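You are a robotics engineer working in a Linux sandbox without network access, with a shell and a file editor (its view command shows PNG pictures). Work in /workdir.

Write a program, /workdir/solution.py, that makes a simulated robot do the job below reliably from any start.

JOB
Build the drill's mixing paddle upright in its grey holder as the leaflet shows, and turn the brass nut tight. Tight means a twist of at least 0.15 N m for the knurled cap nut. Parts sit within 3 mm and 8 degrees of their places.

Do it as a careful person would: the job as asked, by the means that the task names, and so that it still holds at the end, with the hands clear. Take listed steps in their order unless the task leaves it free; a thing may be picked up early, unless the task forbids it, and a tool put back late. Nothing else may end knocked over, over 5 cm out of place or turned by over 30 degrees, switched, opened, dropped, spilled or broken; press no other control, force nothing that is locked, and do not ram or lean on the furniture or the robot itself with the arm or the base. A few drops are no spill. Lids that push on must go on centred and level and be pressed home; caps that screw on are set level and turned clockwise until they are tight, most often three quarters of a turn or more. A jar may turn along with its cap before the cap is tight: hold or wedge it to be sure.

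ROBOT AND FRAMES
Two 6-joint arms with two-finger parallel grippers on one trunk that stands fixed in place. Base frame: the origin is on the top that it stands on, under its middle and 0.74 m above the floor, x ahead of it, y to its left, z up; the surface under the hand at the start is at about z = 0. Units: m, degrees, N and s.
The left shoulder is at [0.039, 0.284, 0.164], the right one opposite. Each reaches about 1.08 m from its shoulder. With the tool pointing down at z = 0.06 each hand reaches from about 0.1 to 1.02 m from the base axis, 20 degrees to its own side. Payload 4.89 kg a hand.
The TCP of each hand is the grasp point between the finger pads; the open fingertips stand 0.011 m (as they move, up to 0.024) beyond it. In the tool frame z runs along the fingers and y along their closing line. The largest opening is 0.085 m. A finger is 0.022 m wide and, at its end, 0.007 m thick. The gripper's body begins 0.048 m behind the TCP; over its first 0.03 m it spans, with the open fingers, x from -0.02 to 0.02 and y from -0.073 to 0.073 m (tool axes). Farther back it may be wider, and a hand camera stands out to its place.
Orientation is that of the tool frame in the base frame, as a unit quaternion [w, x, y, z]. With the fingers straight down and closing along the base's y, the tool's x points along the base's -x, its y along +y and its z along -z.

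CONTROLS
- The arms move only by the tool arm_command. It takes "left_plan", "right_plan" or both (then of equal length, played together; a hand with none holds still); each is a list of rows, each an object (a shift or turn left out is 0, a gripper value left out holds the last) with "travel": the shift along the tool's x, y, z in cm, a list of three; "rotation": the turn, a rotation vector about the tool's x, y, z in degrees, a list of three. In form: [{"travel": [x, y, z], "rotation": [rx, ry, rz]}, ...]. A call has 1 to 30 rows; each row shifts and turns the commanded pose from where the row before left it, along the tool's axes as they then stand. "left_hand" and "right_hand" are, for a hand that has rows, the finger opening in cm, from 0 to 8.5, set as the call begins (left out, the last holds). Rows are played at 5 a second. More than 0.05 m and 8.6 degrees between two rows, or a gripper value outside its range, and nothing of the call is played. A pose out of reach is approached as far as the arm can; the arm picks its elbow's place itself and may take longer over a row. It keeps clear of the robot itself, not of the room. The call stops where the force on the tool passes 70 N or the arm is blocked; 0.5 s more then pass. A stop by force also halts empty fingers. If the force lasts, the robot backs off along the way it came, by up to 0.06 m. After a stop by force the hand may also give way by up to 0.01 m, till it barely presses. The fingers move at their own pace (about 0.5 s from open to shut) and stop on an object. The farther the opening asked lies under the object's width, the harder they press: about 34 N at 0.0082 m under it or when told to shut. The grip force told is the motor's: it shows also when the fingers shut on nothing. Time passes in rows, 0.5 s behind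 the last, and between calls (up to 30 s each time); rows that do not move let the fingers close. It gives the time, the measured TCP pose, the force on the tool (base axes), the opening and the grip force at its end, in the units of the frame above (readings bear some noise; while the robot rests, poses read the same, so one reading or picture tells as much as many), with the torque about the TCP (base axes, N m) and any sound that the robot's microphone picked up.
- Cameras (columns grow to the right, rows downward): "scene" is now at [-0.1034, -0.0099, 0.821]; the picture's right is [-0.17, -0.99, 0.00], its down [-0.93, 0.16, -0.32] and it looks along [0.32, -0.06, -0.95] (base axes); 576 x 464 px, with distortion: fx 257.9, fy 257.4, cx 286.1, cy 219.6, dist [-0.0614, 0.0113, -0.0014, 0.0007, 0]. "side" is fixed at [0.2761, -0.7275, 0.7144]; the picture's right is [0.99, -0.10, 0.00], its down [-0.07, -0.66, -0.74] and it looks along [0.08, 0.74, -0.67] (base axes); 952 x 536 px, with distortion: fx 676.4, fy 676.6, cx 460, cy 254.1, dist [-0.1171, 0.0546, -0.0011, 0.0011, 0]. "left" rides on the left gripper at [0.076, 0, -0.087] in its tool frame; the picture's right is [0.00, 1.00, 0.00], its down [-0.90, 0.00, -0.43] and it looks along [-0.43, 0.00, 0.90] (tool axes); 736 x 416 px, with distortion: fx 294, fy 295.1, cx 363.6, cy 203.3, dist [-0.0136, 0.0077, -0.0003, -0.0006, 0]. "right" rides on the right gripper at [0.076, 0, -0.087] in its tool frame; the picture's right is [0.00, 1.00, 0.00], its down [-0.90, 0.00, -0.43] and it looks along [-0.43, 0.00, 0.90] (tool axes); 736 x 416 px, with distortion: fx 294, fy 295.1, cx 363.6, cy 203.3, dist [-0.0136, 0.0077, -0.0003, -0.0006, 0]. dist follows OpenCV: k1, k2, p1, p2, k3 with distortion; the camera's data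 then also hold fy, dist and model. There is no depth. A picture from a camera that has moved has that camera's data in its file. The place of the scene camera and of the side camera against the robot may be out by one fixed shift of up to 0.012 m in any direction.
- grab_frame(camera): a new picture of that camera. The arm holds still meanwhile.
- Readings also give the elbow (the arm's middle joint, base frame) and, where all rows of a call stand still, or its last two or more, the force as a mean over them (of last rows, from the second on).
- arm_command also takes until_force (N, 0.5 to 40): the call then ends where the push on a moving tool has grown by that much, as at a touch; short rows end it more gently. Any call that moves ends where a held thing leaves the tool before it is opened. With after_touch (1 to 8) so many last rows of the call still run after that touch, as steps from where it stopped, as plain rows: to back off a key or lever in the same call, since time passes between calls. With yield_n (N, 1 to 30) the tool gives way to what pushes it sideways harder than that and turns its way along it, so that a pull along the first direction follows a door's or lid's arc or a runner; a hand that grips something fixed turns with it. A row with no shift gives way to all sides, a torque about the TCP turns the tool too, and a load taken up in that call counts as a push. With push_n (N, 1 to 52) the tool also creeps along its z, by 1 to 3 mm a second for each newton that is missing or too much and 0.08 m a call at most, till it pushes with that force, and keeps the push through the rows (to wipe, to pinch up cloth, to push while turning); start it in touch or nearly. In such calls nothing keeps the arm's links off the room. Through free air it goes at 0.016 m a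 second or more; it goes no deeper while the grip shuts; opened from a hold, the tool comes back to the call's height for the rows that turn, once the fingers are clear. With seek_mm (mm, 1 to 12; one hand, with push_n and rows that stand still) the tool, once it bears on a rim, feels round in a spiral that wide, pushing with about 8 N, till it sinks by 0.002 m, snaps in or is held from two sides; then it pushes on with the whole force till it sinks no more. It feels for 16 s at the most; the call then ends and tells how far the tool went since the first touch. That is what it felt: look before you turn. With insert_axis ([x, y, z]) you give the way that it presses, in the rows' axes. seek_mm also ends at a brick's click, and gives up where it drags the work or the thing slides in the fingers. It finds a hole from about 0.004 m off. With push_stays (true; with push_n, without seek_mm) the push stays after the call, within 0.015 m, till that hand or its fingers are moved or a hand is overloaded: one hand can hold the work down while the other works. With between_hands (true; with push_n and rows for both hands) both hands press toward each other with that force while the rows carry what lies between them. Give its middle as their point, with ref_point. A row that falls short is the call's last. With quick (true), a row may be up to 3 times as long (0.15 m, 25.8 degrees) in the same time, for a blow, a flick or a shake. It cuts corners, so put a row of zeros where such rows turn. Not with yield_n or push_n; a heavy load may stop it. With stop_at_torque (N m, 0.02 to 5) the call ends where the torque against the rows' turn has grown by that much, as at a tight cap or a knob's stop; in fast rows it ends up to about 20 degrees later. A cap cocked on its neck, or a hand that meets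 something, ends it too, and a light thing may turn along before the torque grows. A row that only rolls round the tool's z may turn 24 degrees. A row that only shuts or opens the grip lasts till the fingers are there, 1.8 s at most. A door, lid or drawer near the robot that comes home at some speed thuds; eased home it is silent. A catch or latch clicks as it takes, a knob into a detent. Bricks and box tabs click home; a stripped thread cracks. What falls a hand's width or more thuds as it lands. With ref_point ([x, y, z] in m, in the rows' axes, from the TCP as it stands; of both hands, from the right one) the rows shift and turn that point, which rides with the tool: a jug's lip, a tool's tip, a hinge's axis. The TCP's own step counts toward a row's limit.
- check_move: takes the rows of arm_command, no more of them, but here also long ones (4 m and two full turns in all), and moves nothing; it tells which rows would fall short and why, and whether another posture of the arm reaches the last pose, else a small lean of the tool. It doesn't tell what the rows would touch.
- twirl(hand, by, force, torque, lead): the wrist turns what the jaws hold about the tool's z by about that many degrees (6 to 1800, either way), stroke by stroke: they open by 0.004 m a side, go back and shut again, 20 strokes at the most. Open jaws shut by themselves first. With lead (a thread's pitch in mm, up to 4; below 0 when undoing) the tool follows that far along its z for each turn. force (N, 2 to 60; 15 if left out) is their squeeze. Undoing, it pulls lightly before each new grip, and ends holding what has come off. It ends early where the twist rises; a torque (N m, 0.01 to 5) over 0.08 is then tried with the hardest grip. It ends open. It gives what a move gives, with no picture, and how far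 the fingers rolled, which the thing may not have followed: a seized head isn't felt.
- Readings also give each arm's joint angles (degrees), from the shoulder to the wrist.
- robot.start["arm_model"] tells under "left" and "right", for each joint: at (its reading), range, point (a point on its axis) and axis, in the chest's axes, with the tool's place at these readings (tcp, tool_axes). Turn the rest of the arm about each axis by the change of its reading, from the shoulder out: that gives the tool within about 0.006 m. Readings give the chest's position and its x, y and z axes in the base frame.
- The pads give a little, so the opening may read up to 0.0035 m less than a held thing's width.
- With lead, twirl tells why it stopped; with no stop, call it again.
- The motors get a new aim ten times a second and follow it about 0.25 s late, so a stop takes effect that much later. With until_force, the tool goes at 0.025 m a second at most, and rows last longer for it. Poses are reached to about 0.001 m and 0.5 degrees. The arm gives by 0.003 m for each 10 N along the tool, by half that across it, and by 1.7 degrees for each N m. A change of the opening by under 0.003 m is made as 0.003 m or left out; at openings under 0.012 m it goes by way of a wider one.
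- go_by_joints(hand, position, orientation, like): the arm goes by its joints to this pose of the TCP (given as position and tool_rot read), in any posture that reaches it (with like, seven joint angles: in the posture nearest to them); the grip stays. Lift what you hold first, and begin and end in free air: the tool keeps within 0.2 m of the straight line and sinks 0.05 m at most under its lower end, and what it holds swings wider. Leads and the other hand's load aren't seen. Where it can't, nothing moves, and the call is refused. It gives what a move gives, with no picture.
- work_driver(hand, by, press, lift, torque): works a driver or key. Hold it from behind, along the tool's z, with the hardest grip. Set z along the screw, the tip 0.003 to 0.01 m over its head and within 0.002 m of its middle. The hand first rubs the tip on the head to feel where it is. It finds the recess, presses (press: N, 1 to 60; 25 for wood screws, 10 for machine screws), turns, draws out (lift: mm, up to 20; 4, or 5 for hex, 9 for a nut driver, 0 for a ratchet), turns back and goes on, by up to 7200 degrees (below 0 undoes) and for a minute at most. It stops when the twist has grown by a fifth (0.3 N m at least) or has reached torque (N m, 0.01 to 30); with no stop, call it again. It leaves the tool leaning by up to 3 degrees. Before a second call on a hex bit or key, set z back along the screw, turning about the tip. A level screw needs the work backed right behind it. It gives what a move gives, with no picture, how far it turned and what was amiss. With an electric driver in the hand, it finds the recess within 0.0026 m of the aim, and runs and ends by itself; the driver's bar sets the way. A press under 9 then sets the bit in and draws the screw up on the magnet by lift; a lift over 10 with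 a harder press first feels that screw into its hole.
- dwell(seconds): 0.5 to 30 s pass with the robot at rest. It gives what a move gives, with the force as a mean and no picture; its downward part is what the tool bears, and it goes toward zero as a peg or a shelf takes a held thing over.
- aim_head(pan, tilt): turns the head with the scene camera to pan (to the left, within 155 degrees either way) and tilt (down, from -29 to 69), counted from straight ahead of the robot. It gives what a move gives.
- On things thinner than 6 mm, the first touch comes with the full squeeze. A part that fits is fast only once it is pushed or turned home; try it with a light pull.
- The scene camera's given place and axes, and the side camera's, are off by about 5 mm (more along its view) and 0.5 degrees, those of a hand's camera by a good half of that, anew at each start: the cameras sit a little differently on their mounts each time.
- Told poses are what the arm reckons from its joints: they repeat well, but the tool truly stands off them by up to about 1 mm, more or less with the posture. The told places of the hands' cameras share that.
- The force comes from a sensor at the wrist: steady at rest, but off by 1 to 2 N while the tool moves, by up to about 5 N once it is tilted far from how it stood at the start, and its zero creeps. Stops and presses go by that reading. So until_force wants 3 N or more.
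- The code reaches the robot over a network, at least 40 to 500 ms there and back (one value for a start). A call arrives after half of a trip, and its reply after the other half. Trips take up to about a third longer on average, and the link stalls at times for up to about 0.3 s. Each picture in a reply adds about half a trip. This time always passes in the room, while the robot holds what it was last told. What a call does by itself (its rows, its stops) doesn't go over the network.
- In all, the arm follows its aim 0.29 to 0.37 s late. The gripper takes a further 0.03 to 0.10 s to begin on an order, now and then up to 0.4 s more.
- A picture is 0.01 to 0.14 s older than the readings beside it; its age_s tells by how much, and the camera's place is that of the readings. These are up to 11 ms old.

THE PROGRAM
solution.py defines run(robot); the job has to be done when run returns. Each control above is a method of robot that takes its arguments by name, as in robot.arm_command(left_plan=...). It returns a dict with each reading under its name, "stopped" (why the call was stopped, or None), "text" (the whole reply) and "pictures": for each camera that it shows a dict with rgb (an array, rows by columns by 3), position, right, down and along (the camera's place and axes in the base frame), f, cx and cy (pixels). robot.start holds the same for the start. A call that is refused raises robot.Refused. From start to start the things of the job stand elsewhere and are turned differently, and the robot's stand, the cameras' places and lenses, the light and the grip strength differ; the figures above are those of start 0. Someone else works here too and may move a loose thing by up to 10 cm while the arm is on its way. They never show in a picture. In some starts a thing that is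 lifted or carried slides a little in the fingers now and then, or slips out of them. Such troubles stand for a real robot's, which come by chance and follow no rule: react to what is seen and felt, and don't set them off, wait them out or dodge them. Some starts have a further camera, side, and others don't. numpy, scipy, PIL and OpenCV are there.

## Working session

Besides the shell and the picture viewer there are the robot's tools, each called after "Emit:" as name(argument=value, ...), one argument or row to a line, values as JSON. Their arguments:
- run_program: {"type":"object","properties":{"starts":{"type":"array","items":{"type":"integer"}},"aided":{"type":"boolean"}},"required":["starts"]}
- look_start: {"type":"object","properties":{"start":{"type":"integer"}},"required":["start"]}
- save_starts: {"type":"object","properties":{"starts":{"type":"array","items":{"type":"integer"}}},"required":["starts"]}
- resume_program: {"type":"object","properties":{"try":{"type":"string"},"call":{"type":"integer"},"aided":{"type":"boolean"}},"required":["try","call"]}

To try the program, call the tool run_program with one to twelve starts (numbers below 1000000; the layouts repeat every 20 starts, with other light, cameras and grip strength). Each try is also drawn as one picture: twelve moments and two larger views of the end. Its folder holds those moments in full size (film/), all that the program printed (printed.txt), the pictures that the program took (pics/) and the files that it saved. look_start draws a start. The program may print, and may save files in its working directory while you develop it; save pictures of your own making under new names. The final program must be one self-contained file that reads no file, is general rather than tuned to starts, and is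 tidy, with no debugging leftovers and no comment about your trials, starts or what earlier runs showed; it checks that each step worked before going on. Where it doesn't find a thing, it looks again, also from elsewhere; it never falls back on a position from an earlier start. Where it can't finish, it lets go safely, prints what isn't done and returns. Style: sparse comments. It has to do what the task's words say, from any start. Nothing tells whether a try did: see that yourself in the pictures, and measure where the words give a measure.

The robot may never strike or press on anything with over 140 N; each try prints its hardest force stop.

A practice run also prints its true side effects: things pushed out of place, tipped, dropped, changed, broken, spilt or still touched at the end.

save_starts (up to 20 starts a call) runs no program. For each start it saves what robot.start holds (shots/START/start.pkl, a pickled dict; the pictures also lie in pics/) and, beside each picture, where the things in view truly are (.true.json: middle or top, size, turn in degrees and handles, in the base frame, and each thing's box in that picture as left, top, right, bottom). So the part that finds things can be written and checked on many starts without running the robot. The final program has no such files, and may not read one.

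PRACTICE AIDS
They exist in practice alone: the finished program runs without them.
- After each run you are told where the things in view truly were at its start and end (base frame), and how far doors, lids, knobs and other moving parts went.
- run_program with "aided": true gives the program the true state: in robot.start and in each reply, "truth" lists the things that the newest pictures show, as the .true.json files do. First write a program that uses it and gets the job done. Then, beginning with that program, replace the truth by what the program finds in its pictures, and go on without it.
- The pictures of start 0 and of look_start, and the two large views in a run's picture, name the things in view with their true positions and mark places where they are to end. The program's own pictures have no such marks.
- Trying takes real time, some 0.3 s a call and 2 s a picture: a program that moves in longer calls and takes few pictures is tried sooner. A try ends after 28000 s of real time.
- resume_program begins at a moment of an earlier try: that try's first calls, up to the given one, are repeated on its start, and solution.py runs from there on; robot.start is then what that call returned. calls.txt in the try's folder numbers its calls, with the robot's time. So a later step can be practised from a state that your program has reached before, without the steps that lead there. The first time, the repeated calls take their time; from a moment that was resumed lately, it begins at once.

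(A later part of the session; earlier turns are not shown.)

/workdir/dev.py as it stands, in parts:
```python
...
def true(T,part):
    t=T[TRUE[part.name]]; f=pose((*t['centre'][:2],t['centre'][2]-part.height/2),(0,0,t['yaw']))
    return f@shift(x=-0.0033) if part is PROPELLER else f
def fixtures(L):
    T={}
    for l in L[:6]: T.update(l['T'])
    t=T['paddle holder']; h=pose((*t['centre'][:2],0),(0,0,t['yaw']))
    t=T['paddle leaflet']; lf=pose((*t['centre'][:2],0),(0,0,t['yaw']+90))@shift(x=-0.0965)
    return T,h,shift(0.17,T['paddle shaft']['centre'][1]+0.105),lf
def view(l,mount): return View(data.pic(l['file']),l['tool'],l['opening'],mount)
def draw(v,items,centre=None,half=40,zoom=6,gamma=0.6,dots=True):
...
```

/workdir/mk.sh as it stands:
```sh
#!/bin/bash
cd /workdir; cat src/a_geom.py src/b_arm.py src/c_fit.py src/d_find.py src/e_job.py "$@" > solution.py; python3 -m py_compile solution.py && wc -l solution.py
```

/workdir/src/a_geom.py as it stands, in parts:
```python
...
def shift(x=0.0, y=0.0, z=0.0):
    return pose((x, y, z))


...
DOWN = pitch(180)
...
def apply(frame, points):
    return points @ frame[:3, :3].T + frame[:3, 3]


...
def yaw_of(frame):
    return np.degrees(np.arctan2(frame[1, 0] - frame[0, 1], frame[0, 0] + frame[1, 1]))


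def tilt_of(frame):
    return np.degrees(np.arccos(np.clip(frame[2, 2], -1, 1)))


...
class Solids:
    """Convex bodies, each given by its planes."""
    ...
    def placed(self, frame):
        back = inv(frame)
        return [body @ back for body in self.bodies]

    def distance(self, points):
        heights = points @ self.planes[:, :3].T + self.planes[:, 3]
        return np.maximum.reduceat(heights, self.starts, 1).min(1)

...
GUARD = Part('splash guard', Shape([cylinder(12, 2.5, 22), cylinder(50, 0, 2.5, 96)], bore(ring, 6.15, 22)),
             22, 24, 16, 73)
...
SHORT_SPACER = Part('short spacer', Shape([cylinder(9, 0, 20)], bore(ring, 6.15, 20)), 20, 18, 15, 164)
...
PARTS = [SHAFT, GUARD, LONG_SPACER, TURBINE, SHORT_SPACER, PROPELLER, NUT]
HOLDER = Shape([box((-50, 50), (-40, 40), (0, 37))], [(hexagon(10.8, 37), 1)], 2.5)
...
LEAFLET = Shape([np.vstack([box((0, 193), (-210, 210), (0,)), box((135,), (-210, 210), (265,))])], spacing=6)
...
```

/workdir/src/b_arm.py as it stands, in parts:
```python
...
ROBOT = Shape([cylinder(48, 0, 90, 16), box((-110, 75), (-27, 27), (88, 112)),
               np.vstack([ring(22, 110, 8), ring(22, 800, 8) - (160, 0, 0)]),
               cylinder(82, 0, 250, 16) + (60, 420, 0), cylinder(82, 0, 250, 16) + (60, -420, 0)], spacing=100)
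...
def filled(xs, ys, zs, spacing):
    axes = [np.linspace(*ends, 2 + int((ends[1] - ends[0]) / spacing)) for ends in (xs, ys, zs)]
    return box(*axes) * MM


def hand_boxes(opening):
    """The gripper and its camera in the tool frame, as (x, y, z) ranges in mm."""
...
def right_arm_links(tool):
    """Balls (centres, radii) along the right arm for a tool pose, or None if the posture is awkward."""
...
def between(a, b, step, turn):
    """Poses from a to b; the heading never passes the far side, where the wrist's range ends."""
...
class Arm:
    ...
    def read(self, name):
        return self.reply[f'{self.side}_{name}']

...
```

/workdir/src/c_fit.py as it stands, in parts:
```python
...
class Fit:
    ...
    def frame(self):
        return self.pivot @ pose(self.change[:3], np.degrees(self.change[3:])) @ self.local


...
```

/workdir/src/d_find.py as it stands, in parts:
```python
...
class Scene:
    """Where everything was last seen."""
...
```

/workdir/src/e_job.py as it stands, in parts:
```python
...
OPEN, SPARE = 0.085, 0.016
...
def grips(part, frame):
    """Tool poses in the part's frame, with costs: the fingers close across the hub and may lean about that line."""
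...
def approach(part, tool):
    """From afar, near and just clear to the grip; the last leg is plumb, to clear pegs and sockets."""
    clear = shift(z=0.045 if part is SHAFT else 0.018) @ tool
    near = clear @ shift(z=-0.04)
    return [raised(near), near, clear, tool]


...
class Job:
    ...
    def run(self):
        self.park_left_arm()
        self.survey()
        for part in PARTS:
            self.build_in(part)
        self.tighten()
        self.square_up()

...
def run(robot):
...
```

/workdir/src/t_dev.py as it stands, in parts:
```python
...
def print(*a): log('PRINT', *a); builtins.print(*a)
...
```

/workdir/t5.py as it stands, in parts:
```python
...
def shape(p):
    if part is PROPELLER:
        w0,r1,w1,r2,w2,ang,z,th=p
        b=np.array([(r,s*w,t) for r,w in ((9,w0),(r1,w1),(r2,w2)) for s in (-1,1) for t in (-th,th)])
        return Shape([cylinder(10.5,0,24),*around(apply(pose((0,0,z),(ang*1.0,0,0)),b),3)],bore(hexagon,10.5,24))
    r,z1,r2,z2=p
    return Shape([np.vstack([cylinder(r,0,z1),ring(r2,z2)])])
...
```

```bash
cd /workdir && cat src/e_job.py
```

```text
# ---------------------------------------------------------------- planning

SURVEY = [(0.2, -0.08, 0.34, -80), (0.17, -0.17, 0.3, 0), (0.17, 0.17, 0.33, 0), (0.2, 0.17, 0.28, 90),
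          (0.24, 0.1, 0.33, 180), (0.24, -0.12, 0.28, 180)]
SECOND_SURVEY = [(0.3, -0.25, 0.3, 150), (0.3, -0.25, 0.3, 30), (0.32, 0, 0.3, 0), (0.3, 0.22, 0.3, 0),
                 (0.28, 0.26, 0.3, 100), (0.3, 0.05, 0.3, 170)]
CROSSING = shift(0.26, 0, TRAVEL_Z) @ spin(MID_HEADING) @ DOWN
OPEN, SPARE = 0.085, 0.016


def cheapest(options, surcharge):
    """Yields (cost, option) pairs' options by total cost; surcharges are worked out late, and None rules one out."""
    heap = [(cost, k, False, option) for k, (cost, option) in enumerate(options)]
    heapq.heapify(heap)
    while heap:
        cost, k, complete, option = heapq.heappop(heap)
        if complete:
            yield option
        elif (extra := surcharge(option)) is not None:
            heapq.heappush(heap, (cost + extra, k, True, option))


def crowding(tools, hand, solids):
    """A cost for passing close to things with the hand or the arm; None where they would touch."""
    gap = 0.012
    for tool in tools:
        links = right_arm_links(tool)
        if links is None:
            return None
        gap = min(gap, solids.distance(apply(tool, hand)).min(), (solids.distance(links[0]) - links[1]).min())
        if gap < 1.5 * MM:
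            return None
    return 0.25 * ((0.012 - gap) / MM) ** 2


def heading_cost(tool, now):
    heading = yaw_of(tool @ DOWN)
    return 0.04 * abs(wrap(heading - MID_HEADING)) + 0.02 * abs(wrap(heading - yaw_of(now @ DOWN)))


def raised(tool):
    return at_height(tool, max(tool[2, 3], TRAVEL_Z))


def grips(part, frame):
    """Tool poses in the part's frame, with costs: the fingers close across the hub and may lean about that line."""
    ends = [np.eye(4)] + [shift(z=part.height) @ DOWN] * (part in (LONG_SPACER, SHORT_SPACER))
    headings = range(30, 360, 60) if part is SHAFT else range(0, 360, 15)
    depths = [(0, part.bite, 8 * MM), (14, 0.7 * part.bite, 8 * MM), (10, part.bite + 6 * MM, 0)]
    for end, heading, lean, (cost, bite, reach) in product(ends, headings, range(-48, 49, 12), depths):
        level = part.height - bite + reach * np.cos(np.radians(lean)) + 11 * MM * abs(np.sin(np.radians(lean)))
        grip = spin(heading) @ shift(z=level) @ pitch(lean) @ DOWN @ shift(z=reach - FINGERTIP)
        slant = tilt_of(frame @ end @ grip @ DOWN)
        if slant < 52 and (reach or lean):
            yield cost + 0.5 * abs(lean) + 0.3 * slant, (end, grip)


def approach(part, tool):
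    """From afar, near and just clear to the grip; the last leg is plumb, to clear pegs and sockets."""
    clear = shift(z=0.045 if part is SHAFT else 0.018) @ tool
    near = clear @ shift(z=-0.04)
    return [raised(near), near, clear, tool]


# ---------------------------------------------------------------- the job

class Job:
    def __init__(self, robot):
        self.robot, self.arm = robot, Arm(robot, 'right')
        self.mount, self.scene = np.eye(4), None
        self.held, self.in_hand = None, None
        self.tight = False

    def run(self):
        self.park_left_arm()
        self.survey()
        for part in PARTS:
            self.build_in(part)
        self.tighten()
        self.square_up()

    # looking

    def look(self):
        picture = self.robot.grab_frame(camera='right')['pictures']['right']
        return View(picture, self.arm.tool, self.arm.read('opening'), self.mount)

    def route(self, *goals):
        """A way over everything to the goals, if the arm can follow one."""
        for detour in ([], [CROSSING]):
            way = [raised(self.arm.aim), *detour, raised(goals[0]), *goals]
            if self.arm.reaches(*way):
                return way
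        return None

    def tour(self, stops):
        for x, y, z, heading in stops:
            if way := self.route(shift(x, y, z) @ spin(heading) @ DOWN):
                self.arm.go(*way, opening=OPEN)
                yield self.look()

    def look_at(self, point, distance, headings):
        """A view of a point from the side that the first reachable heading gives."""
        hand, solids = hand_points(OPEN), Solids(self.scene.bodies())
        for heading in headings:
            tool = shift(*point[:2], 0.275) @ spin(heading) @ DOWN @ shift(x=distance)
            if crowding([tool], hand, solids) == 0 and (way := self.route(tool)):
                self.arm.go(*way)
                return self.look()
        raise Failure('no place to look from')

    def look_at_stack(self, turn=0):
        heading = yaw_of(self.arm.aim @ DOWN) + turn
        return self.look_at(self.scene.holder[:3, 3], 0.05, heading + np.array([0, 40, -40, 90, -90, 140, -140, 180]))

    def park_left_arm(self):
        left = Arm(self.robot, 'left')
        arc = [shift(*LEFT_BASE[:2]) @ spin(-swing) @ shift(0.36, -0.134, CEILING) @ DOWN
               for swing in np.linspace(left.read('joint angles')[0], -140, 16)]
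        left.go(at_height(left.aim, CEILING), *arc, arc[-1] @ shift(x=-0.26))

    def survey(self):
        self.arm.go(at_height(self.arm.aim, CEILING))
        views = list(self.tour(SURVEY))
        try:
            self.scene = Scene(views, self.mount)
        except Failure:
            views += self.tour(SECOND_SURVEY)
            self.scene = Scene(views, self.mount)
        self.read_label(views)

    def read_label(self, views):
        for turn in (90, -90):
            if self.scene.read_label(views):
                return
            views = [self.look_at(self.scene.holder[:3, 3], 0.1, yaw_of(self.scene.holder) + turn + np.array([0, 25, -25, 180]))]
        self.scene.read_label(views)

    def find_holder(self):
        views = list(self.tour(SURVEY))
        if self.scene.track_holder(views):
            return
        fit = self.scene.search_holder(views)
        if fit.support < 0.35:
            raise Failure('the holder was not found again')
        turn = 180 * (abs(yaw_of(inv(self.scene.holder) @ fit.frame)) > 90)
        self.scene.move_holder(fit.frame @ spin(turn))

    def find(self, part):
        self.scene.where.pop(part, None)
        for stops in (SURVEY, SECOND_SURVEY):
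            views = list(self.tour(stops))
            if self.scene.search(part, views) or self.scene.search(part, views, fallen=True):
                return
        raise Failure(f'the {part.name} was not found')

    def steady(self, part, views, tolerance):
        """Updates the part's place from the views; tells whether it has stayed put."""
        before = self.scene.where[part]
        if self.scene.track(part, views):
            return not differ(before, self.scene.where[part], tolerance, 10)
        if part is SHAFT or not self.scene.search(part, views[-1:]):
            del self.scene.where[part]
        return False

    # picking up and putting down

    def plan_pick(self, part):
        frame, hand = self.scene.where[part], hand_points(part.hub + SPARE)
        fingers = np.vstack([points[points[:, 2] > -0.015] for points in (hand, hand_points(part.hub))])
        others = Solids(self.scene.bodies(part))
        close = Solids(self.scene.floor() + part.shape.solids.placed(frame)[1:])

        def surcharge(option):
            way = approach(part, frame @ option[0] @ option[1])
            if min(close.distance(apply(way[-1], points)).min() for points in (fingers, hand)) < 1 * MM:
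                return None
            return crowding([*way[:0:-1], *between(way[1], way[0], 0.07, 90)], hand, others)

        options = [(cost + heading_cost(frame @ end @ grip, self.arm.aim), (end, grip))
                   for cost, (end, grip) in grips(part, frame)]
        for end, grip in islice(cheapest(options, surcharge), 25):
            if way := self.route(*approach(part, frame @ end @ grip)):
                self.scene.where[part] = frame @ end
                return grip, way[:-3]
        raise Failure(f'the {part.name} cannot be reached')

    def reach_for(self, part):
        """Brings the open fingers round the part, looking twice on the way; gives the grip."""
        for _ in range(8):
            if part not in self.scene.where:
                self.find(part)
            grip, way = self.plan_pick(part)
            self.arm.go(*way, opening=part.hub + SPARE)
            views = [self.look()]
            if not self.steady(part, views, 5 * MM):
                continue
            self.arm.go(*approach(part, self.scene.where[part] @ grip)[:2])
            views.append(self.look())
            if not self.steady(part, views, 3 * MM):
                continue
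            _, near, clear, tool = approach(part, self.scene.where[part] @ grip)
            if self.arm.move(clear, tool, step=0.005, until_force=6):
                return grip
            self.arm.go(clear, near, step=0.02)
        raise Failure(f'the fingers did not get round the {part.name}')

    def pick(self, part):
        grip = self.reach_for(part)
        frame = self.scene.where[part]
        way = approach(part, frame @ grip)
        self.arm.fingers(0)
        if not self.arm.holds(part):
            self.arm.fingers(part.hub + SPARE)
            self.arm.go(*way[-2::-1], step=0.02)
            raise Failure(f'the fingers missed the {part.name}')
        self.held, self.in_hand = part, inv(self.arm.tool) @ centred(self.arm.tool, frame)
        del self.scene.where[part]
        self.arm.go(way[2], step=0.008)
        self.arm.go(way[1], way[0])

    def plan_delivery(self, part, target, spins, lift, but=()):
        """The target turned about its axis so that the hand can bring the held part there from lift above."""
        hand, solids = hand_points(part.hub + SPARE), Solids(self.scene.bodies(*but))

        def tools(frame):
            return [shift(z=z) @ frame @ inv(self.in_hand) for z in (lift, lift / 2, 0.008)]

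        options = [(heading_cost(tools(target @ spin(turn))[0], self.arm.aim), target @ spin(turn)) for turn in spins]
        for frame in islice(cheapest(options, lambda frame: crowding(tools(frame), hand, solids)), 12):
            if way := self.route(*tools(frame)):
                return frame, way[:-4]
        raise Failure(f'no way to deliver the {part.name}')

    def let_go(self):
        self.arm.fingers(self.held.hub + SPARE - 2 * MM)
        self.held = None
        self.arm.go(shift(z=0.02) @ self.arm.aim, step=0.01)
        self.arm.go(raised(self.arm.aim))

    def put_down(self):
        """Stands the held part on a free spot, or the shaft back in its stand."""
        part, scene = self.held, self.scene
        if part is SHAFT:
            target, spins = scene.board @ STAND, range(0, 360, 60)
        else:
            spots = filled((100, 300), (-300, 300), (20, 20), 10)
            room = np.minimum(Solids(scene.bodies()).distance(spots), abs(scene.off_board(spots)) + 0.02)
            spot = spots[room.argmax()]
            target, spins = shift(*spot[:2], BOARD_TOP * (scene.off_board(spot) < 0)), range(0, 360, 15)
        frame, way = self.plan_delivery(part, target, spins, 0.05)
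        above = shift(z=0.05) @ frame @ inv(self.in_hand)
        self.arm.go(*way, raised(above), above)
        self.arm.move(shift(z=-0.055) @ above, step=0.004, until_force=4)
        scene.where[part] = frame
        self.let_go()

    def free_hand(self):
        if self.held and self.arm.holds(self.held):
            self.arm.go(raised(self.arm.aim), step=0.015)
            self.put_down()
        self.held = None
        self.arm.go(raised(self.arm.aim), step=0.02)

    # building

    def build_in(self, part):
        for tries_left in range(4, -1, -1):
            try:
                self.pick(part)
                return self.thread(part)
            except Failure as failure:
                if not tries_left:
                    raise
                print(f'{part.name}: {failure}; trying again')
                self.free_hand()
                if self.seated(part, self.scene.holder):
                    return

    def check_grip(self, part, view):
        fit = fit_held(part, self.arm.tool @ self.in_hand, view)
        if not self.arm.holds(part) or fit.support < 0.28:
            raise Failure('it is not in the fingers as it was taken')
        self.in_hand = inv(self.arm.tool) @ fit.frame

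    def thread(self, part):
        scene, arm = self.scene, self.arm
        hover = (HOLDER_TOP if part is SHAFT else SHAFT_TOP) + 0.025
        frame, way = self.plan_delivery(part, scene.holder @ shift(z=self.lowest(part)),
                                        range(0, 360, part.period or 15), hover - self.lowest(part), but=[SHAFT])
        turn = yaw_of(inv(scene.holder) @ frame)

        def tool_for(z, twist=0):
            return scene.holder @ spin(turn + twist) @ shift(z=z) @ inv(self.in_hand)

        aside = tool_for(hover + 0.02)
        aside[:2, 3] -= 0.07 * aside[:2, 0] / norm(aside[:2, 0])
        if way_aside := self.route(aside):
            arm.go(*way_aside)
            view = self.look()
            self.check_grip(part, view)
            if not scene.track_holder([view], part.shape.solids.placed(arm.tool @ self.in_hand)):
                self.put_down()
                self.find_holder()
                raise Failure('the holder was not where it had been')
        else:
            arm.go(*way, raised(tool_for(hover)))
        for twist in (0, 0, 4, -4):
            arm.go(tool_for(hover))
            self.check_grip(part, self.look())
            arm.settle(tool_for(hover - 0.01, twist))
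            if self.lower(part):
                self.let_go()
                if not self.seated(part, scene.holder @ spin(turn)):
                    raise Failure('it is not on its seat')
                return
            arm.go(shift(z=hover - self.foot()) @ arm.aim, step=0.01)
        raise Failure('it does not go on')

    def foot(self):
        return (self.arm.tool @ self.in_hand)[2, 3]

    def lowest(self, part):
        """How far down the hand can take the part before the stud meets the palm; it slides the rest."""
        if part is SHAFT:
            return part.seat
        grip_point = apply(inv(self.in_hand), UP * (FINGERTIP - 8 * MM))[2]
        return max(part.seat, SHAFT_TOP - PALM - 12 * MM - grip_point)

    def lower(self, part):
        """Lowers the held part by touch, feeling round where it catches; tells whether it is well engaged."""
        arm, lowest = self.arm, self.lowest(part)
        engaged = {SHAFT: HOLDER_TOP - 0.015, NUT: SHAFT_TOP - 0.001}.get(part, SHAFT_TOP - 0.022)
        for seeks_left in (2, 1, 0):
            arm.move(shift(z=lowest - 0.003 * (lowest == part.seat) - self.foot()) @ arm.aim, step=0.004, until_force=4)
            if not arm.holds(part):
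                raise Failure('it left the fingers')
            if part is NUT or self.foot() < lowest + 0.005 or not seeks_left:
                return self.foot() < engaged
            arm.move(arm.aim, arm.aim, push_n=10, seek_mm=4, insert_axis=(-arm.aim[2, :3]).tolist())

    def seated(self, part, frame):
        """Looks at the part's seat; the nut may still be loose on its stud."""
        height = part.seat + 5 * MM * (part is NUT)
        for turn in (0, 90):
            views = [self.look_at_stack(turn)]
            for twist in range(0, part.period or 1, 60):
                found = self.scene.fit_built(part, frame @ spin(twist) @ shift(z=height), views)
                if found is not None and abs(found[2, 3] - height) < 3 * MM:
                    self.scene.where[part] = upright(frame @ spin(yaw_of(inv(frame) @ found)), height)
                    self.scene.built.append(part)
                    self.scene.track_holder(views)
                    return True
        return False

    def grip_nut(self):
        """Brings the open fingers plumb round the nut on its stud."""
        grip = shift(z=NUT.height - NUT.bite + 3 * MM) @ DOWN @ shift(z=-FINGERTIP)
        for heading in (MID_HEADING, MID_HEADING - 50, MID_HEADING + 50):
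            tool = shift(*self.scene.where[NUT][:3, 3]) @ spin(heading) @ grip
            if way := self.route(shift(z=0.03) @ tool, tool):
                self.arm.go(*way[:-1], opening=NUT.hub + SPARE)
                self.arm.settle(shift(z=0.02) @ tool)
                if self.arm.move(tool, step=0.004, until_force=5):
                    return
        raise Failure('the fingers did not get round the nut')

    def tighten(self):
        self.grip_nut()
        for _ in range(8):
            if 'rose to the torque' in self.arm.twirl(by=720, force=15, torque=0.25, lead=0.8):
                break
        else:
            raise Failure('the nut did not get tight')
        self.arm.go(raised(self.arm.aim), step=0.02)
        self.scene.where[NUT] = at_height(self.scene.where[NUT], NUT.seat)
        self.tight = True

    def inspect(self):
        """Checks the top parts' heights; gives the blades' turn against the holder."""
        views, twists = [self.look_at_stack(), self.look_at_stack(80)], []
        self.scene.track_holder(views)
        for part in (NUT, PROPELLER, TURBINE):
            found = self.scene.fit_built(part, self.scene.where[part], views)
            if found is None or abs(found[2, 3] - part.seat) > 3 * MM:
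                raise Failure(f'the {part.name} is not seen on its seat')
            twists.append(wrap(yaw_of(inv(self.scene.holder) @ found), 60))
        return np.mean(twists[1:])

    def square_up(self):
        """Tightening turns the paddle to the end of its play in the socket; this eases it back to the middle."""
        for _ in range(3):
            twist = self.inspect()
            if abs(twist) < 3.5:
                return
            self.grip_nut()
            self.arm.fingers(NUT.hub - 4 * MM)
            self.arm.move(self.arm.aim @ spin(twist), turn=1, stop_at_torque=0.06)
            self.arm.fingers(NUT.hub + SPARE)
            self.arm.go(raised(self.arm.aim), step=0.02)


def run(robot):
    job = Job(robot)
    try:
        job.run()
        print('The paddle is built and its nut is tight.')
    except Failure as failure:
        left = [part.name for part in PARTS if not job.scene or part not in job.scene.built]
        print(f'Stopped: {failure}. Not done:', ', '.join(left + ['tightening the nut'] * (not job.tight)))
        try:
            job.free_hand()
        except Failure:
            pass
```

```bash
cd /workdir && ./mk.sh src/t_dev.py && ls && ls tries 2>/dev/null | tail
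```

```text
1225 solution.py
__pycache__
base_x.py
data.py
dev.py
kin_x.py
mk.sh
mont.py
mounts.pkl
pics
runs
shots
solution.py
src
start0
t1.py
t10.py
t11.py
t12.py
t13.py
t14.py
t15.py
t16.py
t17.py
t18.py
t19.py
t2.py
t3.py
t4.py
t5.py
t6.py
t7.py
t8.py
t9.py
v
vt.py
```

Emit:
run_program(
  starts=[0,2,3,4,5,6],
  aided=true,
)

```text
start 0: the program ran to its end; ended at 537 s after 238 calls; force stops 0; side effects: none; picture: runs/014_start0/film.png
truly, at the start (base frame, m): paddle holder middle [0.207, -0.211, 0.019], turned -161.0 degrees; paddle shaft middle [0.225, -0.03, 0.114], turned -90.0 degrees; splash guard middle [0.22, 0.171, 0.019], turned -151.0 degrees; long spacer middle [0.23, 0.045, 0.031], turned -90.0 degrees; six-blade turbine middle [0.084, 0.16, 0.02], turned -172.0 degrees; short spacer middle [0.129, 0.015, 0.018], turned -177.0 degrees; three-blade propeller middle [0.14, 0.065, 0.02], turned 8.0 degrees; knurled cap nut middle [0.153, -0.056, 0.017], turned 76.0 degrees; paddle leaflet middle [0.445, 0.029, 0.133], turned -90.0 degrees
truly, at the end (base frame, m): paddle holder middle [0.207, -0.211, 0.019], turned -161.0 degrees; paddle shaft middle [0.207, -0.211, 0.111], turned -101.0 degrees; splash guard middle [0.207, -0.211, 0.084], turned -167.0 degrees; long spacer middle [0.207, -0.211, 0.118], turned -92.0 degrees; six-blade turbine middle [0.207, -0.211, 0.152], turned -162.0 degrees; short spacer middle [0.207, -0.211, 0.174], turned 175.0 degrees; three-blade propeller middle [0.207, -0.208, 0.196], turned 80.0 degrees; knurled cap nut middle [0.207, -0.211, 0.218], turned 110.0 degrees; paddle leaflet middle [0.445, 0.029, 0.133], turned -90.0 degrees; paddle parts board middle [0.17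, 0.075, 0.02], turned -90.0 degrees
splash guard: the fingers missed the splash guard; trying again
The paddle is built and its nut is tight.

start 2: the program ran to its end; ended at 492 s after 224 calls; force stops 0; side effects: none; picture: runs/014_start2/film.png
truly, at the start (base frame, m): paddle holder middle [0.147, -0.213, 0.019], turned 17.0 degrees; paddle shaft middle [0.225, -0.03, 0.114], turned -90.0 degrees; splash guard middle [0.21, 0.15, 0.019], turned -90.0 degrees; long spacer middle [0.26, 0.017, 0.031], turned -177.0 degrees; six-blade turbine middle [0.079, 0.264, 0.012], turned 177.0 degrees; short spacer middle [0.145, -0.015, 0.018], turned 106.0 degrees; three-blade propeller middle [0.105, 0.077, 0.02], turned -70.0 degrees; knurled cap nut middle [0.128, -0.094, 0.009], turned -45.0 degrees; paddle leaflet middle [0.452, 0.061, 0.133], turned -84.0 degrees
truly, at the end (base frame, m): paddle holder middle [0.147, -0.213, 0.019], turned 17.0 degrees; paddle shaft middle [0.147, -0.213, 0.111], turned -103.0 degrees; splash guard middle [0.147, -0.213, 0.084], turned -87.0 degrees; long spacer middle [0.147, -0.213, 0.118], turned -177.0 degrees; six-blade turbine middle [0.147, -0.213, 0.152], turned -163.0 degrees; short spacer middle [0.147, -0.213, 0.174], turned 124.0 degrees; three-blade propeller middle [0.146, -0.217, 0.196], turned -103.0 degrees; knurled cap nut middle [0.147, -0.213, 0.218], turned -39.0 degrees; paddle parts board middle [0.17, 0.075, 0.02], turned -90.0 degrees; paddle leaflet middle [0.452, 0.061, 0.133], turned -84.0 degrees
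The paddle is built and its nut is tight.

start 3: the program ran to its end; ended at 433 s after 219 calls; force stops 0; side effects: none; picture: runs/014_start3/film.png
truly, at the start (base frame, m): paddle holder middle [0.195, -0.188, 0.019], turned -91.0 degrees; paddle shaft middle [0.225, -0.03, 0.114], turned -90.0 degrees; splash guard middle [0.249, 0.231, 0.017], turned -178.0 degrees; long spacer middle [0.23, 0.045, 0.031], turned -90.0 degrees; six-blade turbine middle [0.109, 0.276, 0.012], turned -175.0 degrees; short spacer middle [0.162, -0.022, 0.018], turned 179.0 degrees; three-blade propeller middle [0.105, 0.077, 0.02], turned -70.0 degrees; knurled cap nut middle [0.079, -0.106, 0.009], turned 99.0 degrees; paddle leaflet middle [0.458, 0.088, 0.133], turned -97.0 degrees
truly, at the end (base frame, m): paddle holder middle [0.194, -0.188, 0.019], turned -91.0 degrees; paddle shaft middle [0.194, -0.188, 0.111], turned -89.0 degrees; splash guard middle [0.195, -0.187, 0.084], turned 180.0 degrees; long spacer middle [0.194, -0.188, 0.118], turned -88.0 degrees; six-blade turbine middle [0.194, -0.188, 0.152], turned 150.0 degrees; short spacer middle [0.195, -0.188, 0.174], turned 149.0 degrees; three-blade propeller middle [0.194, -0.191, 0.196], turned -89.0 degrees; knurled cap nut middle [0.194, -0.188, 0.218], turned 141.0 degrees; paddle parts board middle [0.17, 0.075, 0.02], turned -90.0 degrees; paddle leaflet middle [0.458, 0.088, 0.133], turned -97.0 degrees
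The paddle is built and its nut is tight.

start 4: the program ran to its end; ended at 459 s after 216 calls; force stops 0; side effects: none; picture: runs/014_start4/film.png
truly, at the start (base frame, m): paddle holder middle [0.179, -0.195, 0.019], turned -72.0 degrees; paddle shaft middle [0.225, -0.03, 0.114], turned -90.0 degrees; splash guard middle [0.203, 0.212, 0.019], turned 146.0 degrees; long spacer middle [0.23, 0.045, 0.031], turned -90.0 degrees; six-blade turbine middle [0.041, 0.177, 0.012], turned -147.0 degrees; short spacer middle [0.105, 0.015, 0.018], turned -174.0 degrees; three-blade propeller middle [0.177, 0.086, 0.02], turned 104.0 degrees; knurled cap nut middle [0.171, 0.002, 0.017], turned 100.0 degrees; paddle leaflet middle [0.456, 0.052, 0.133], turned -102.0 degrees
truly, at the end (base frame, m): paddle holder middle [0.179, -0.195, 0.019], turned -72.0 degrees; paddle shaft middle [0.179, -0.195, 0.111], turned -72.0 degrees; splash guard middle [0.179, -0.195, 0.084], turned 128.0 degrees; long spacer middle [0.178, -0.195, 0.118], turned -87.0 degrees; six-blade turbine middle [0.178, -0.195, 0.152], turned -133.0 degrees; short spacer middle [0.178, -0.195, 0.174], turned -158.0 degrees; three-blade propeller middle [0.181, -0.193, 0.196], turned 48.0 degrees; knurled cap nut middle [0.179, -0.195, 0.218], turned 50.0 degrees; paddle parts board middle [0.17, 0.075, 0.02], turned -90.0 degrees; paddle leaflet middle [0.456, 0.052, 0.133], turned -102.0 degrees
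The paddle is built and its nut is tight.

start 5: the program ran to its end; ended at 203 s after 147 calls; force stops 0; side effects: none; picture: runs/014_start5/film.png
truly, at the start (base frame, m): paddle holder middle [0.145, -0.183, 0.019], turned 19.0 degrees; paddle shaft middle [0.225, -0.03, 0.114], turned -90.0 degrees; splash guard middle [0.254, 0.143, 0.019], turned 93.0 degrees; long spacer middle [0.248, 0.02, 0.031], turned -54.0 degrees; six-blade turbine middle [0.066, 0.27, 0.012], turned 133.0 degrees; short spacer middle [0.111, -0.102, 0.01], turned 163.0 degrees; three-blade propeller middle [0.131, 0.07, 0.02], turned 100.0 degrees; knurled cap nut middle [0.093, 0.017, 0.017], turned -18.0 degrees; paddle leaflet middle [0.459, 0.066, 0.133], turned -97.0 degrees
truly, at the end (base frame, m): paddle holder middle [0.145, -0.183, 0.019], turned 19.0 degrees; paddle shaft middle [0.145, -0.183, 0.111], turned -101.0 degrees; splash guard middle [0.145, -0.182, 0.084], turned 96.0 degrees; long spacer middle [0.145, -0.182, 0.118], turned -50.0 degrees; six-blade turbine middle [0.146, -0.183, 0.152], turned 79.0 degrees; short spacer middle [0.111, -0.102, 0.01], turned 163.0 degrees; three-blade propeller middle [0.131, 0.07, 0.02], turned 100.0 degrees; knurled cap nut middle [0.093, 0.017, 0.017], turned -18.0 degrees; paddle parts board middle [0.17, 0.075, 0.02], turned -90.0 degrees
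short spacer: the short spacer cannot be reached; trying again
short spacer: the short spacer cannot be reached; trying again
short spacer: the short spacer cannot be reached; trying again
short spacer: the short spacer cannot be reached; trying again
Stopped: the short spacer cannot be reached. Not done: short spacer, propeller, cap nut, tightening the nut

start 6: the program ran to its end; ended at 264 s after 196 calls; force stops 0; side effects: none; picture: runs/014_start6/film.png
truly, at the start (base frame, m): paddle holder middle [0.158, -0.178, 0.019], turned -132.0 degrees; paddle shaft middle [0.225, -0.03, 0.114], turned -90.0 degrees; splash guard middle [0.253, 0.221, 0.018], turned 59.0 degrees; long spacer middle [0.256, 0.019, 0.031], turned 38.0 degrees; six-blade turbine middle [0.058, 0.154, 0.018], turned -159.0 degrees; short spacer middle [0.167, -0.021, 0.018], turned 113.0 degrees; three-blade propeller middle [0.19, 0.061, 0.02], turned -108.0 degrees; knurled cap nut middle [0.113, -0.079, 0.009], turned -130.0 degrees; paddle leaflet middle [0.442, 0.043, 0.133], turned -90.0 degrees
truly, at the end (base frame, m): paddle holder middle [0.158, -0.178, 0.019], turned -132.0 degrees; paddle shaft middle [0.158, -0.178, 0.111], turned -72.0 degrees; splash guard middle [0.158, -0.178, 0.084], turned 48.0 degrees; long spacer middle [0.158, -0.178, 0.118], turned 35.0 degrees; six-blade turbine middle [0.158, -0.178, 0.152], turned -132.0 degrees; short spacer middle [0.158, -0.178, 0.174], turned 157.0 degrees; three-blade propeller middle [0.156, -0.181, 0.196], turned -131.0 degrees; knurled cap nut middle [0.113, -0.079, 0.009], turned -130.0 degrees; paddle parts board middle [0.17, 0.075, 0.02], turned -90.0 degrees
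cap nut: the cap nut cannot be reached; trying again
cap nut: the cap nut cannot be reached; trying again
cap nut: the cap nut cannot be reached; trying again
cap nut: the cap nut cannot be reached; trying again
Stopped: the cap nut cannot be reached. Not done: cap nut, tightening the nut
```

```bash
cd /workdir && grep -v '^   #.* t[0-9]' runs/014_start5/log.txt | tail -n 22 | cut -c1-330; echo; grep -v '^   #.* t[0-9]' runs/014_start6/log.txt | tail -n 14 | cut -c1-330; echo; grep -n -B22 -A8 'missed' runs/014_start0/log.txt | cut -c1-220; cat data.py dev.py
```

```text
   #124 look 27
fit_built short spacer False | true c [ 111. -102.   10.] yaw 163.0 tilt 0
plan_pick FAILED the short spacer cannot be reached
PRINT short spacer: the short spacer cannot be reached; trying again
   #128 look 28
fit_built short spacer False | true c [ 111. -102.   10.] yaw 163.0 tilt 0
   #132 look 29
fit_built short spacer False | true c [ 111. -102.   10.] yaw 163.0 tilt 0
plan_pick FAILED the short spacer cannot be reached
PRINT short spacer: the short spacer cannot be reached; trying again
   #136 look 30
fit_built short spacer False | true c [ 111. -102.   10.] yaw 163.0 tilt 0
   #139 look 31
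fit_built short spacer False | true c [ 111. -102.   10.] yaw 163.0 tilt 0
plan_pick FAILED the short spacer cannot be reached
PRINT short spacer: the short spacer cannot be reached; trying again
   #143 look 32
fit_built short spacer False | true c [ 111. -102.   10.] yaw 163.0 tilt 0
   #146 look 33
fit_built short spacer False | true c [ 111. -102.   10.] yaw 163.0 tilt 0
plan_pick FAILED the short spacer cannot be reached
PRINT Stopped: the short spacer cannot be reached. Not done: short spacer, propeller, cap nut, tightening the nut

plan_pick FAILED the cap nut cannot be reached
PRINT cap nut: the cap nut cannot be reached; trying again
   #185 look 40
fit_built cap nut False | true c [113. -79.   9.] yaw -130.0 tilt 0
   #188 look 41
fit_built cap nut False | true c [113. -79.   9.] yaw -130.0 tilt 0
plan_pick FAILED the cap nut cannot be reached
PRINT cap nut: the cap nut cannot be reached; trying again
   #192 look 42
fit_built cap nut False | true c [113. -79.   9.] yaw -130.0 tilt 0
   #195 look 43
fit_built cap nut False | true c [113. -79.   9.] yaw -130.0 tilt 0
plan_pick FAILED the cap nut cannot be reached
PRINT Stopped: the cap nut cannot be reached. Not done: cap nut, tightening the nut

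40-  held support 0.64 steady shift [-0.1 -0.3 -0.1] turn [0.  0.1 0. ]
41-check_grip c [ 205.8 -210.7  167.6] yaw 79.0 tilt 0.2 | true c [ 206. -210.  167.] yaw -101.0 tilt 0
42-   #37 t66   [ 206.8 -211.4  235.4] tilt 0.2 yaw 49.0 F [-0.5, 0.6, -1.5] M [-0.07, -0.07, -0.02] op 0.01 
43-   #38 t70  {'until_force': 4} [ 207.4 -210.9  189. ] tilt 0.3 yaw 49.0 F [-0.1, 0.0, -1.6] M [0.0, 0.0, -0.01] op 0.01 stopped in row 13 (right hand): the force on the tool changed by as much as was asked; the comman
44-   #39 t71  {'right_hand': 2.4} [ 207.4 -210.9  188.6] tilt 0.2 yaw 49.0 F [-0.2, 0.1, 0.0] M [-0.02, -0.02, -0.01] op 0.0244 
45-   #40 t72   [ 207.  -210.9  208.6] tilt 0.3 yaw 49.0 F [0.4, 0.4, -0.5] M [-0.06, 0.07, -0.01] op 0.0244 
46-   #41 t74   [ 206.6 -211.3  299.9] tilt 0.3 yaw 49.0 F [-0.3, 0.1, -0.3] M [0.0, -0.04, 0.0] op 0.0244 
47-   #43 t76   [ 173.3 -249.2  274.3] tilt 0.3 yaw 49.0 F [0.1, -0.3, 0.2] M [0.02, 0.01, 0.0] op 0.0244 
48-   #44 look 10
49-fit_built shaft c [ 206.9 -210.9  110.9] yaw 79.7 tilt 0.0 | true c [ 207. -211.  111.] yaw -101.0 tilt 0
50-track_holder True [ 207.2 -210.5    0. ] tilt 0.0 yaw -161.2 | [0.207, -0.211, 0.019]
51-plan_pick == splash guard lean 0 z 29.5
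52-   #46 t81  {'right_hand': 4.0} [219.2 171.4 300.9] tilt 0.3 yaw 45.0 F [0.4, -0.9, 0.1] M [0.12, 0.05, 0.0] op 0.0404 
53-   #47 look 11
54-track splash guard True c [220.  171.6  19. ] yaw 1.7 tilt 0.0 | true c [220. 171.  19.] yaw -151.0 tilt 0
55-   #48 t84   [220.2 171.3  95.5] tilt 0.3 yaw 46.7 F [-0.4, 0.9, -0.1] M [-0.14, -0.05, 0.01] op 0.0404 
56-   #49 look 12
57-track splash guard True c [220.  171.6  19. ] yaw 2.5 tilt 0.0 | true c [207. 116.  19.] yaw -154.0 tilt 0
58-   #50 t88  {'until_force': 6} [219.5 171.4  38.3] tilt 0.3 yaw 47.1 F [0.2, 0.1, 0.3] M [-0.02, 0.03, -0.02] op 0.0404 
59-   #51 t90  {'right_hand': 0} [219.5 171.4  38.3] tilt 0.3 yaw 47.1 F [0.4, 0.1, 0.3] M [-0.03, 0.05, 0.0] op 0.0 
60-   #52 t91  {'right_hand': 4.0} [219.5 171.4  38.3] tilt 0.3 yaw 47.1 F [0.3, 0.1, 0.4] M [-0.03, 0.05, -0.01] op 0.04 
61-   #53 t95   [220.1 171.3 300.6] tilt 0.2 yaw 47.1 F [-0.2, -0.4, -0.2] M [0.04, -0.05, -0.01] op 0.04 
62:PRINT splash guard: the fingers missed the splash guard; trying again
63-   #54 t97   [220.  171.3 300.4] tilt 0.3 yaw 47.1 F [-0.1, -0.3, -0.2] M [0.03, -0.04, -0.02] op 0.04 
64-   #56 t101   [ 171.6 -248.3  275.7] tilt 0.1 yaw 47.2 F [0.1, -0.2, 0.0] M [0.03, 0.02, 0.01] op 0.04 
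65-   #57 look 13
66-fit_built splash guard False | true c [205. 108.  19.] yaw -154.0 tilt 0
67-   #59 t106   [ 243.8 -244.1  275.1] tilt 0.1 yaw 137.3 F [-0.2, -0.1, -0.4] M [0.01, -0.04, -0.01] op 0.04 
68-   #60 look 14
69-fit_built splash guard False | true c [205. 108.  19.] yaw -154.0 tilt 0
70-plan_pick == splash guard lean 0 z 29.5
import glob, pickle, json, numpy as np
from PIL import Image
def run(d):
    L=pickle.load(open(d+'/log.pkl','rb')); F=[f for f in sorted(glob.glob(d+'/pics/*_right.png'),key=lambda f:int(f.split('/')[-1].split('_')[0])) if '/000_' not in f]
    for l,f in zip(L,F): l['file']=f; l['T']={t['name']:t for t in l['truth'] or []}
    return L
def pic(f):
    d=json.load(open(f.replace('.png','.json'))); d['rgb']=np.array(Image.open(f).convert('RGB')); return d
def runs():
    best={}
    for d in sorted(glob.glob('runs/01[012]_start*')): best[int(d.split('start')[1])]=d
    return dict(sorted(best.items()))
def get(L,tag): return [l for l in L if l['tag']==tag]
import data, time
src=''.join(open('src/'+f).read() for f in ('a_geom.py','b_arm.py','c_fit.py'))
import os
if os.path.exists('src/d_find.py'): src+=open('src/d_find.py').read()
exec(src)
from vt import tile
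np.set_printoptions(suppress=True,precision=2,linewidth=200)
TRUE = {'shaft': 'paddle shaft', 'splash guard': 'splash guard', 'long spacer': 'long spacer', 'turbine': 'six-blade turbine', 'short spacer': 'short spacer', 'propeller': 'three-blade propeller', 'cap nut': 'knurled cap nut'}
def true(T,part):
    t=T[TRUE[part.name]]; f=pose((*t['centre'][:2],t['centre'][2]-part.height/2),(0,0,t['yaw']))
    return f@shift(x=-0.0033) if part is PROPELLER else f
def fixtures(L):
    T={}
    for l in L[:6]: T.update(l['T'])
    t=T['paddle holder']; h=pose((*t['centre'][:2],0),(0,0,t['yaw']))
    t=T['paddle leaflet']; lf=pose((*t['centre'][:2],0),(0,0,t['yaw']+90))@shift(x=-0.0965)
    return T,h,shift(0.17,T['paddle shaft']['centre'][1]+0.105),lf
def view(l,mount): return View(data.pic(l['file']),l['tool'],l['opening'],mount)
def draw(v,items,centre=None,half=40,zoom=6,gamma=0.6,dots=True):
    im=data_rgb(v)
    if centre is None: c=np.array([368,208]); hw,hh=368,208
    else: c=v.project(np.array(centre)); hw=hh=half
    o=c-(hw,hh); M=np.array([[zoom,0,-zoom*o[0]],[0,zoom,-zoom*o[1]]],float)
    out=cv2.warpAffine(im,M,(int(2*hw*zoom),int(2*hh*zoom)),flags=cv2.INTER_CUBIC)
    out=(np.clip(out/255,0,1)**gamma*255).astype(np.uint8)
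    for shape,frame in items if dots else ():
        _,px,_=v.outline(shape,frame)
        for p in (px-o)*zoom: cv2.circle(out,(int(round(p[0])),int(round(p[1]))),1,(0,255,0),-1)
    return out
def data_rgb(v): return v.rgb
```

View /workdir/runs/014_start5/film.png

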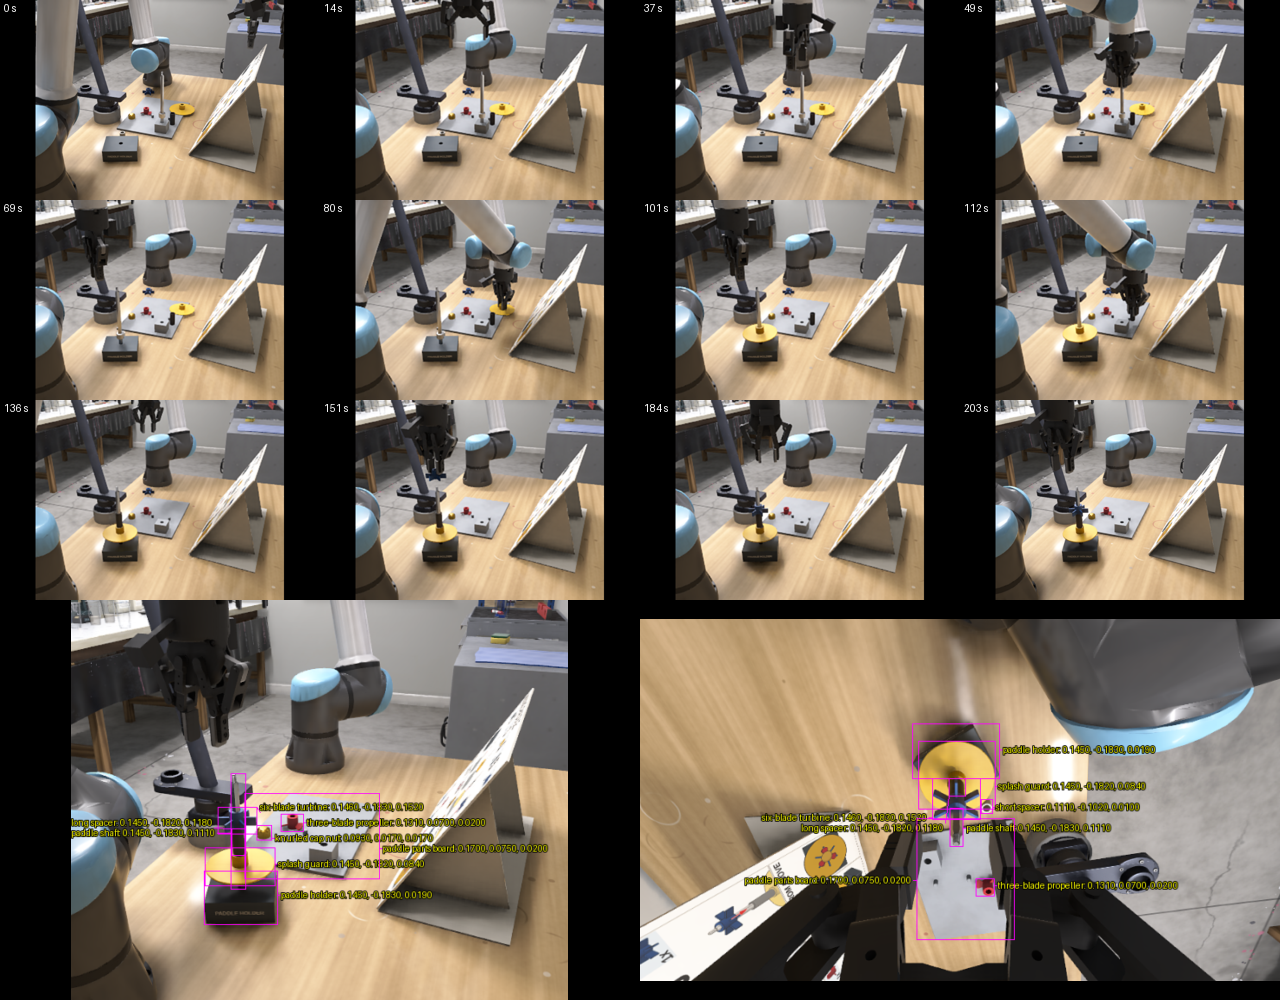

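```bash
cd /workdir && cat > t20.py <<'E'
from dev import *
exec(open('src/e_job.py').read())
import collections
L=data.run('runs/014_start5'); T,h,b,lf=fixtures(L)
s=Scene.__new__(Scene); s.holder,s.board,s.leaflet=h,b,lf; s.where={p:true(T,p) for p in PARTS}; s.built=[]
for p in PARTS[:4]: s.where[p]=h@shift(z=p.seat)
part=SHORT_SPACER; frame=s.where[part]
boxes=hand_boxes(part.hub+SPARE)
named=[('robot%d'%i,b) for i,b in enumerate(ROBOT.solids.bodies)]+[('leaflet',LEAFLET.solids.placed(lf)[0]),('holder',HOLDER.solids.placed(h)[0])]+[(p.name,b) for p in PARTS if p is not part for b in p.shape.solids.placed(s.where[p])]
res=[]
for cost,(end,grip) in grips(part,frame):
    way=approach(part,frame@end@grip); worst=(1,'')
    for tool in [*way[:0:-1],*between(way[1],way[0],0.07,90)]:
        links=right_arm_links(tool)
        if links is None: worst=(-1,'posture'); break
        for n,bd in named:
            S=Solids([bd])
            for k,r in enumerate(boxes):
                d=S.distance(apply(tool,filled(*r,16))).min()
                if d<worst[0]: worst=(d,'box%d %s z%.0f'%(k,n,tool[2,3]*1000))
            d=(S.distance(links[0])-links[1]).min()
            if d<worst[0]: worst=(d,'link %s'%n)
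    res.append((worst[0]*1000,worst[1],cost,yaw_of(way[-1]@DOWN),tilt_of(way[-1]@DOWN)))
for r in sorted(res,reverse=True)[:20]: print('%.1f %s cost %.0f yaw %.0f tilt %.0f'%r)
L=data.run('runs/014_start0'); l=L[12]; v=view(l,l['mount']); v0=view(L[11],l['mount'])
from PIL import Image
Image.fromarray(np.vstack([draw(v0,[(GUARD.shape,shift(0.22,0.1716,0.008))],zoom=1.5),draw(v,[(GUARD.shape,shift(0.22,0.1716,0.008))],zoom=1.5)])).save('v/a.png')
E
python3 t20.py
```

```text
7.2 box6 splash guard z41 cost 48 yaw 43 tilt 48
2.0 box6 splash guard z42 cost 39 yaw 43 tilt 36
1.4 box6 splash guard z53 cost 43 yaw 43 tilt 36
1.2 box6 splash guard z47 cost 38 yaw 43 tilt 48
0.8 box6 splash guard z51 cost 52 yaw 43 tilt 48
-0.4 link shaft cost 24 yaw 163 tilt 12
-0.4 link shaft cost 24 yaw -17 tilt 12
-0.5 box6 holder z31 cost 19 yaw 13 tilt 24
-0.5 box2 holder z31 cost 19 yaw -167 tilt 24
-0.5 box3 robot1 z51 cost 52 yaw 58 tilt 48
-0.5 box3 robot1 z47 cost 38 yaw 58 tilt 48
-0.7 box3 robot1 z24 cost 39 yaw 58 tilt 36
-0.8 box6 splash guard z48 cost 10 yaw -17 tilt 12
-0.8 box2 splash guard z48 cost 10 yaw 163 tilt 12
-0.8 box6 splash guard z35 cost 33 yaw 28 tilt 24
-0.8 box6 splash guard z35 cost 33 yaw 13 tilt 24
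-0.8 box2 splash guard z35 cost 33 yaw -167 tilt 24
-0.9 box7 splash guard z30 cost 29 yaw 43 tilt 36
-1.0 box6 holder z33 cost 52 yaw 28 tilt 48
-1.3 box9 turbine z35 cost 24 yaw 148 tilt 12
```

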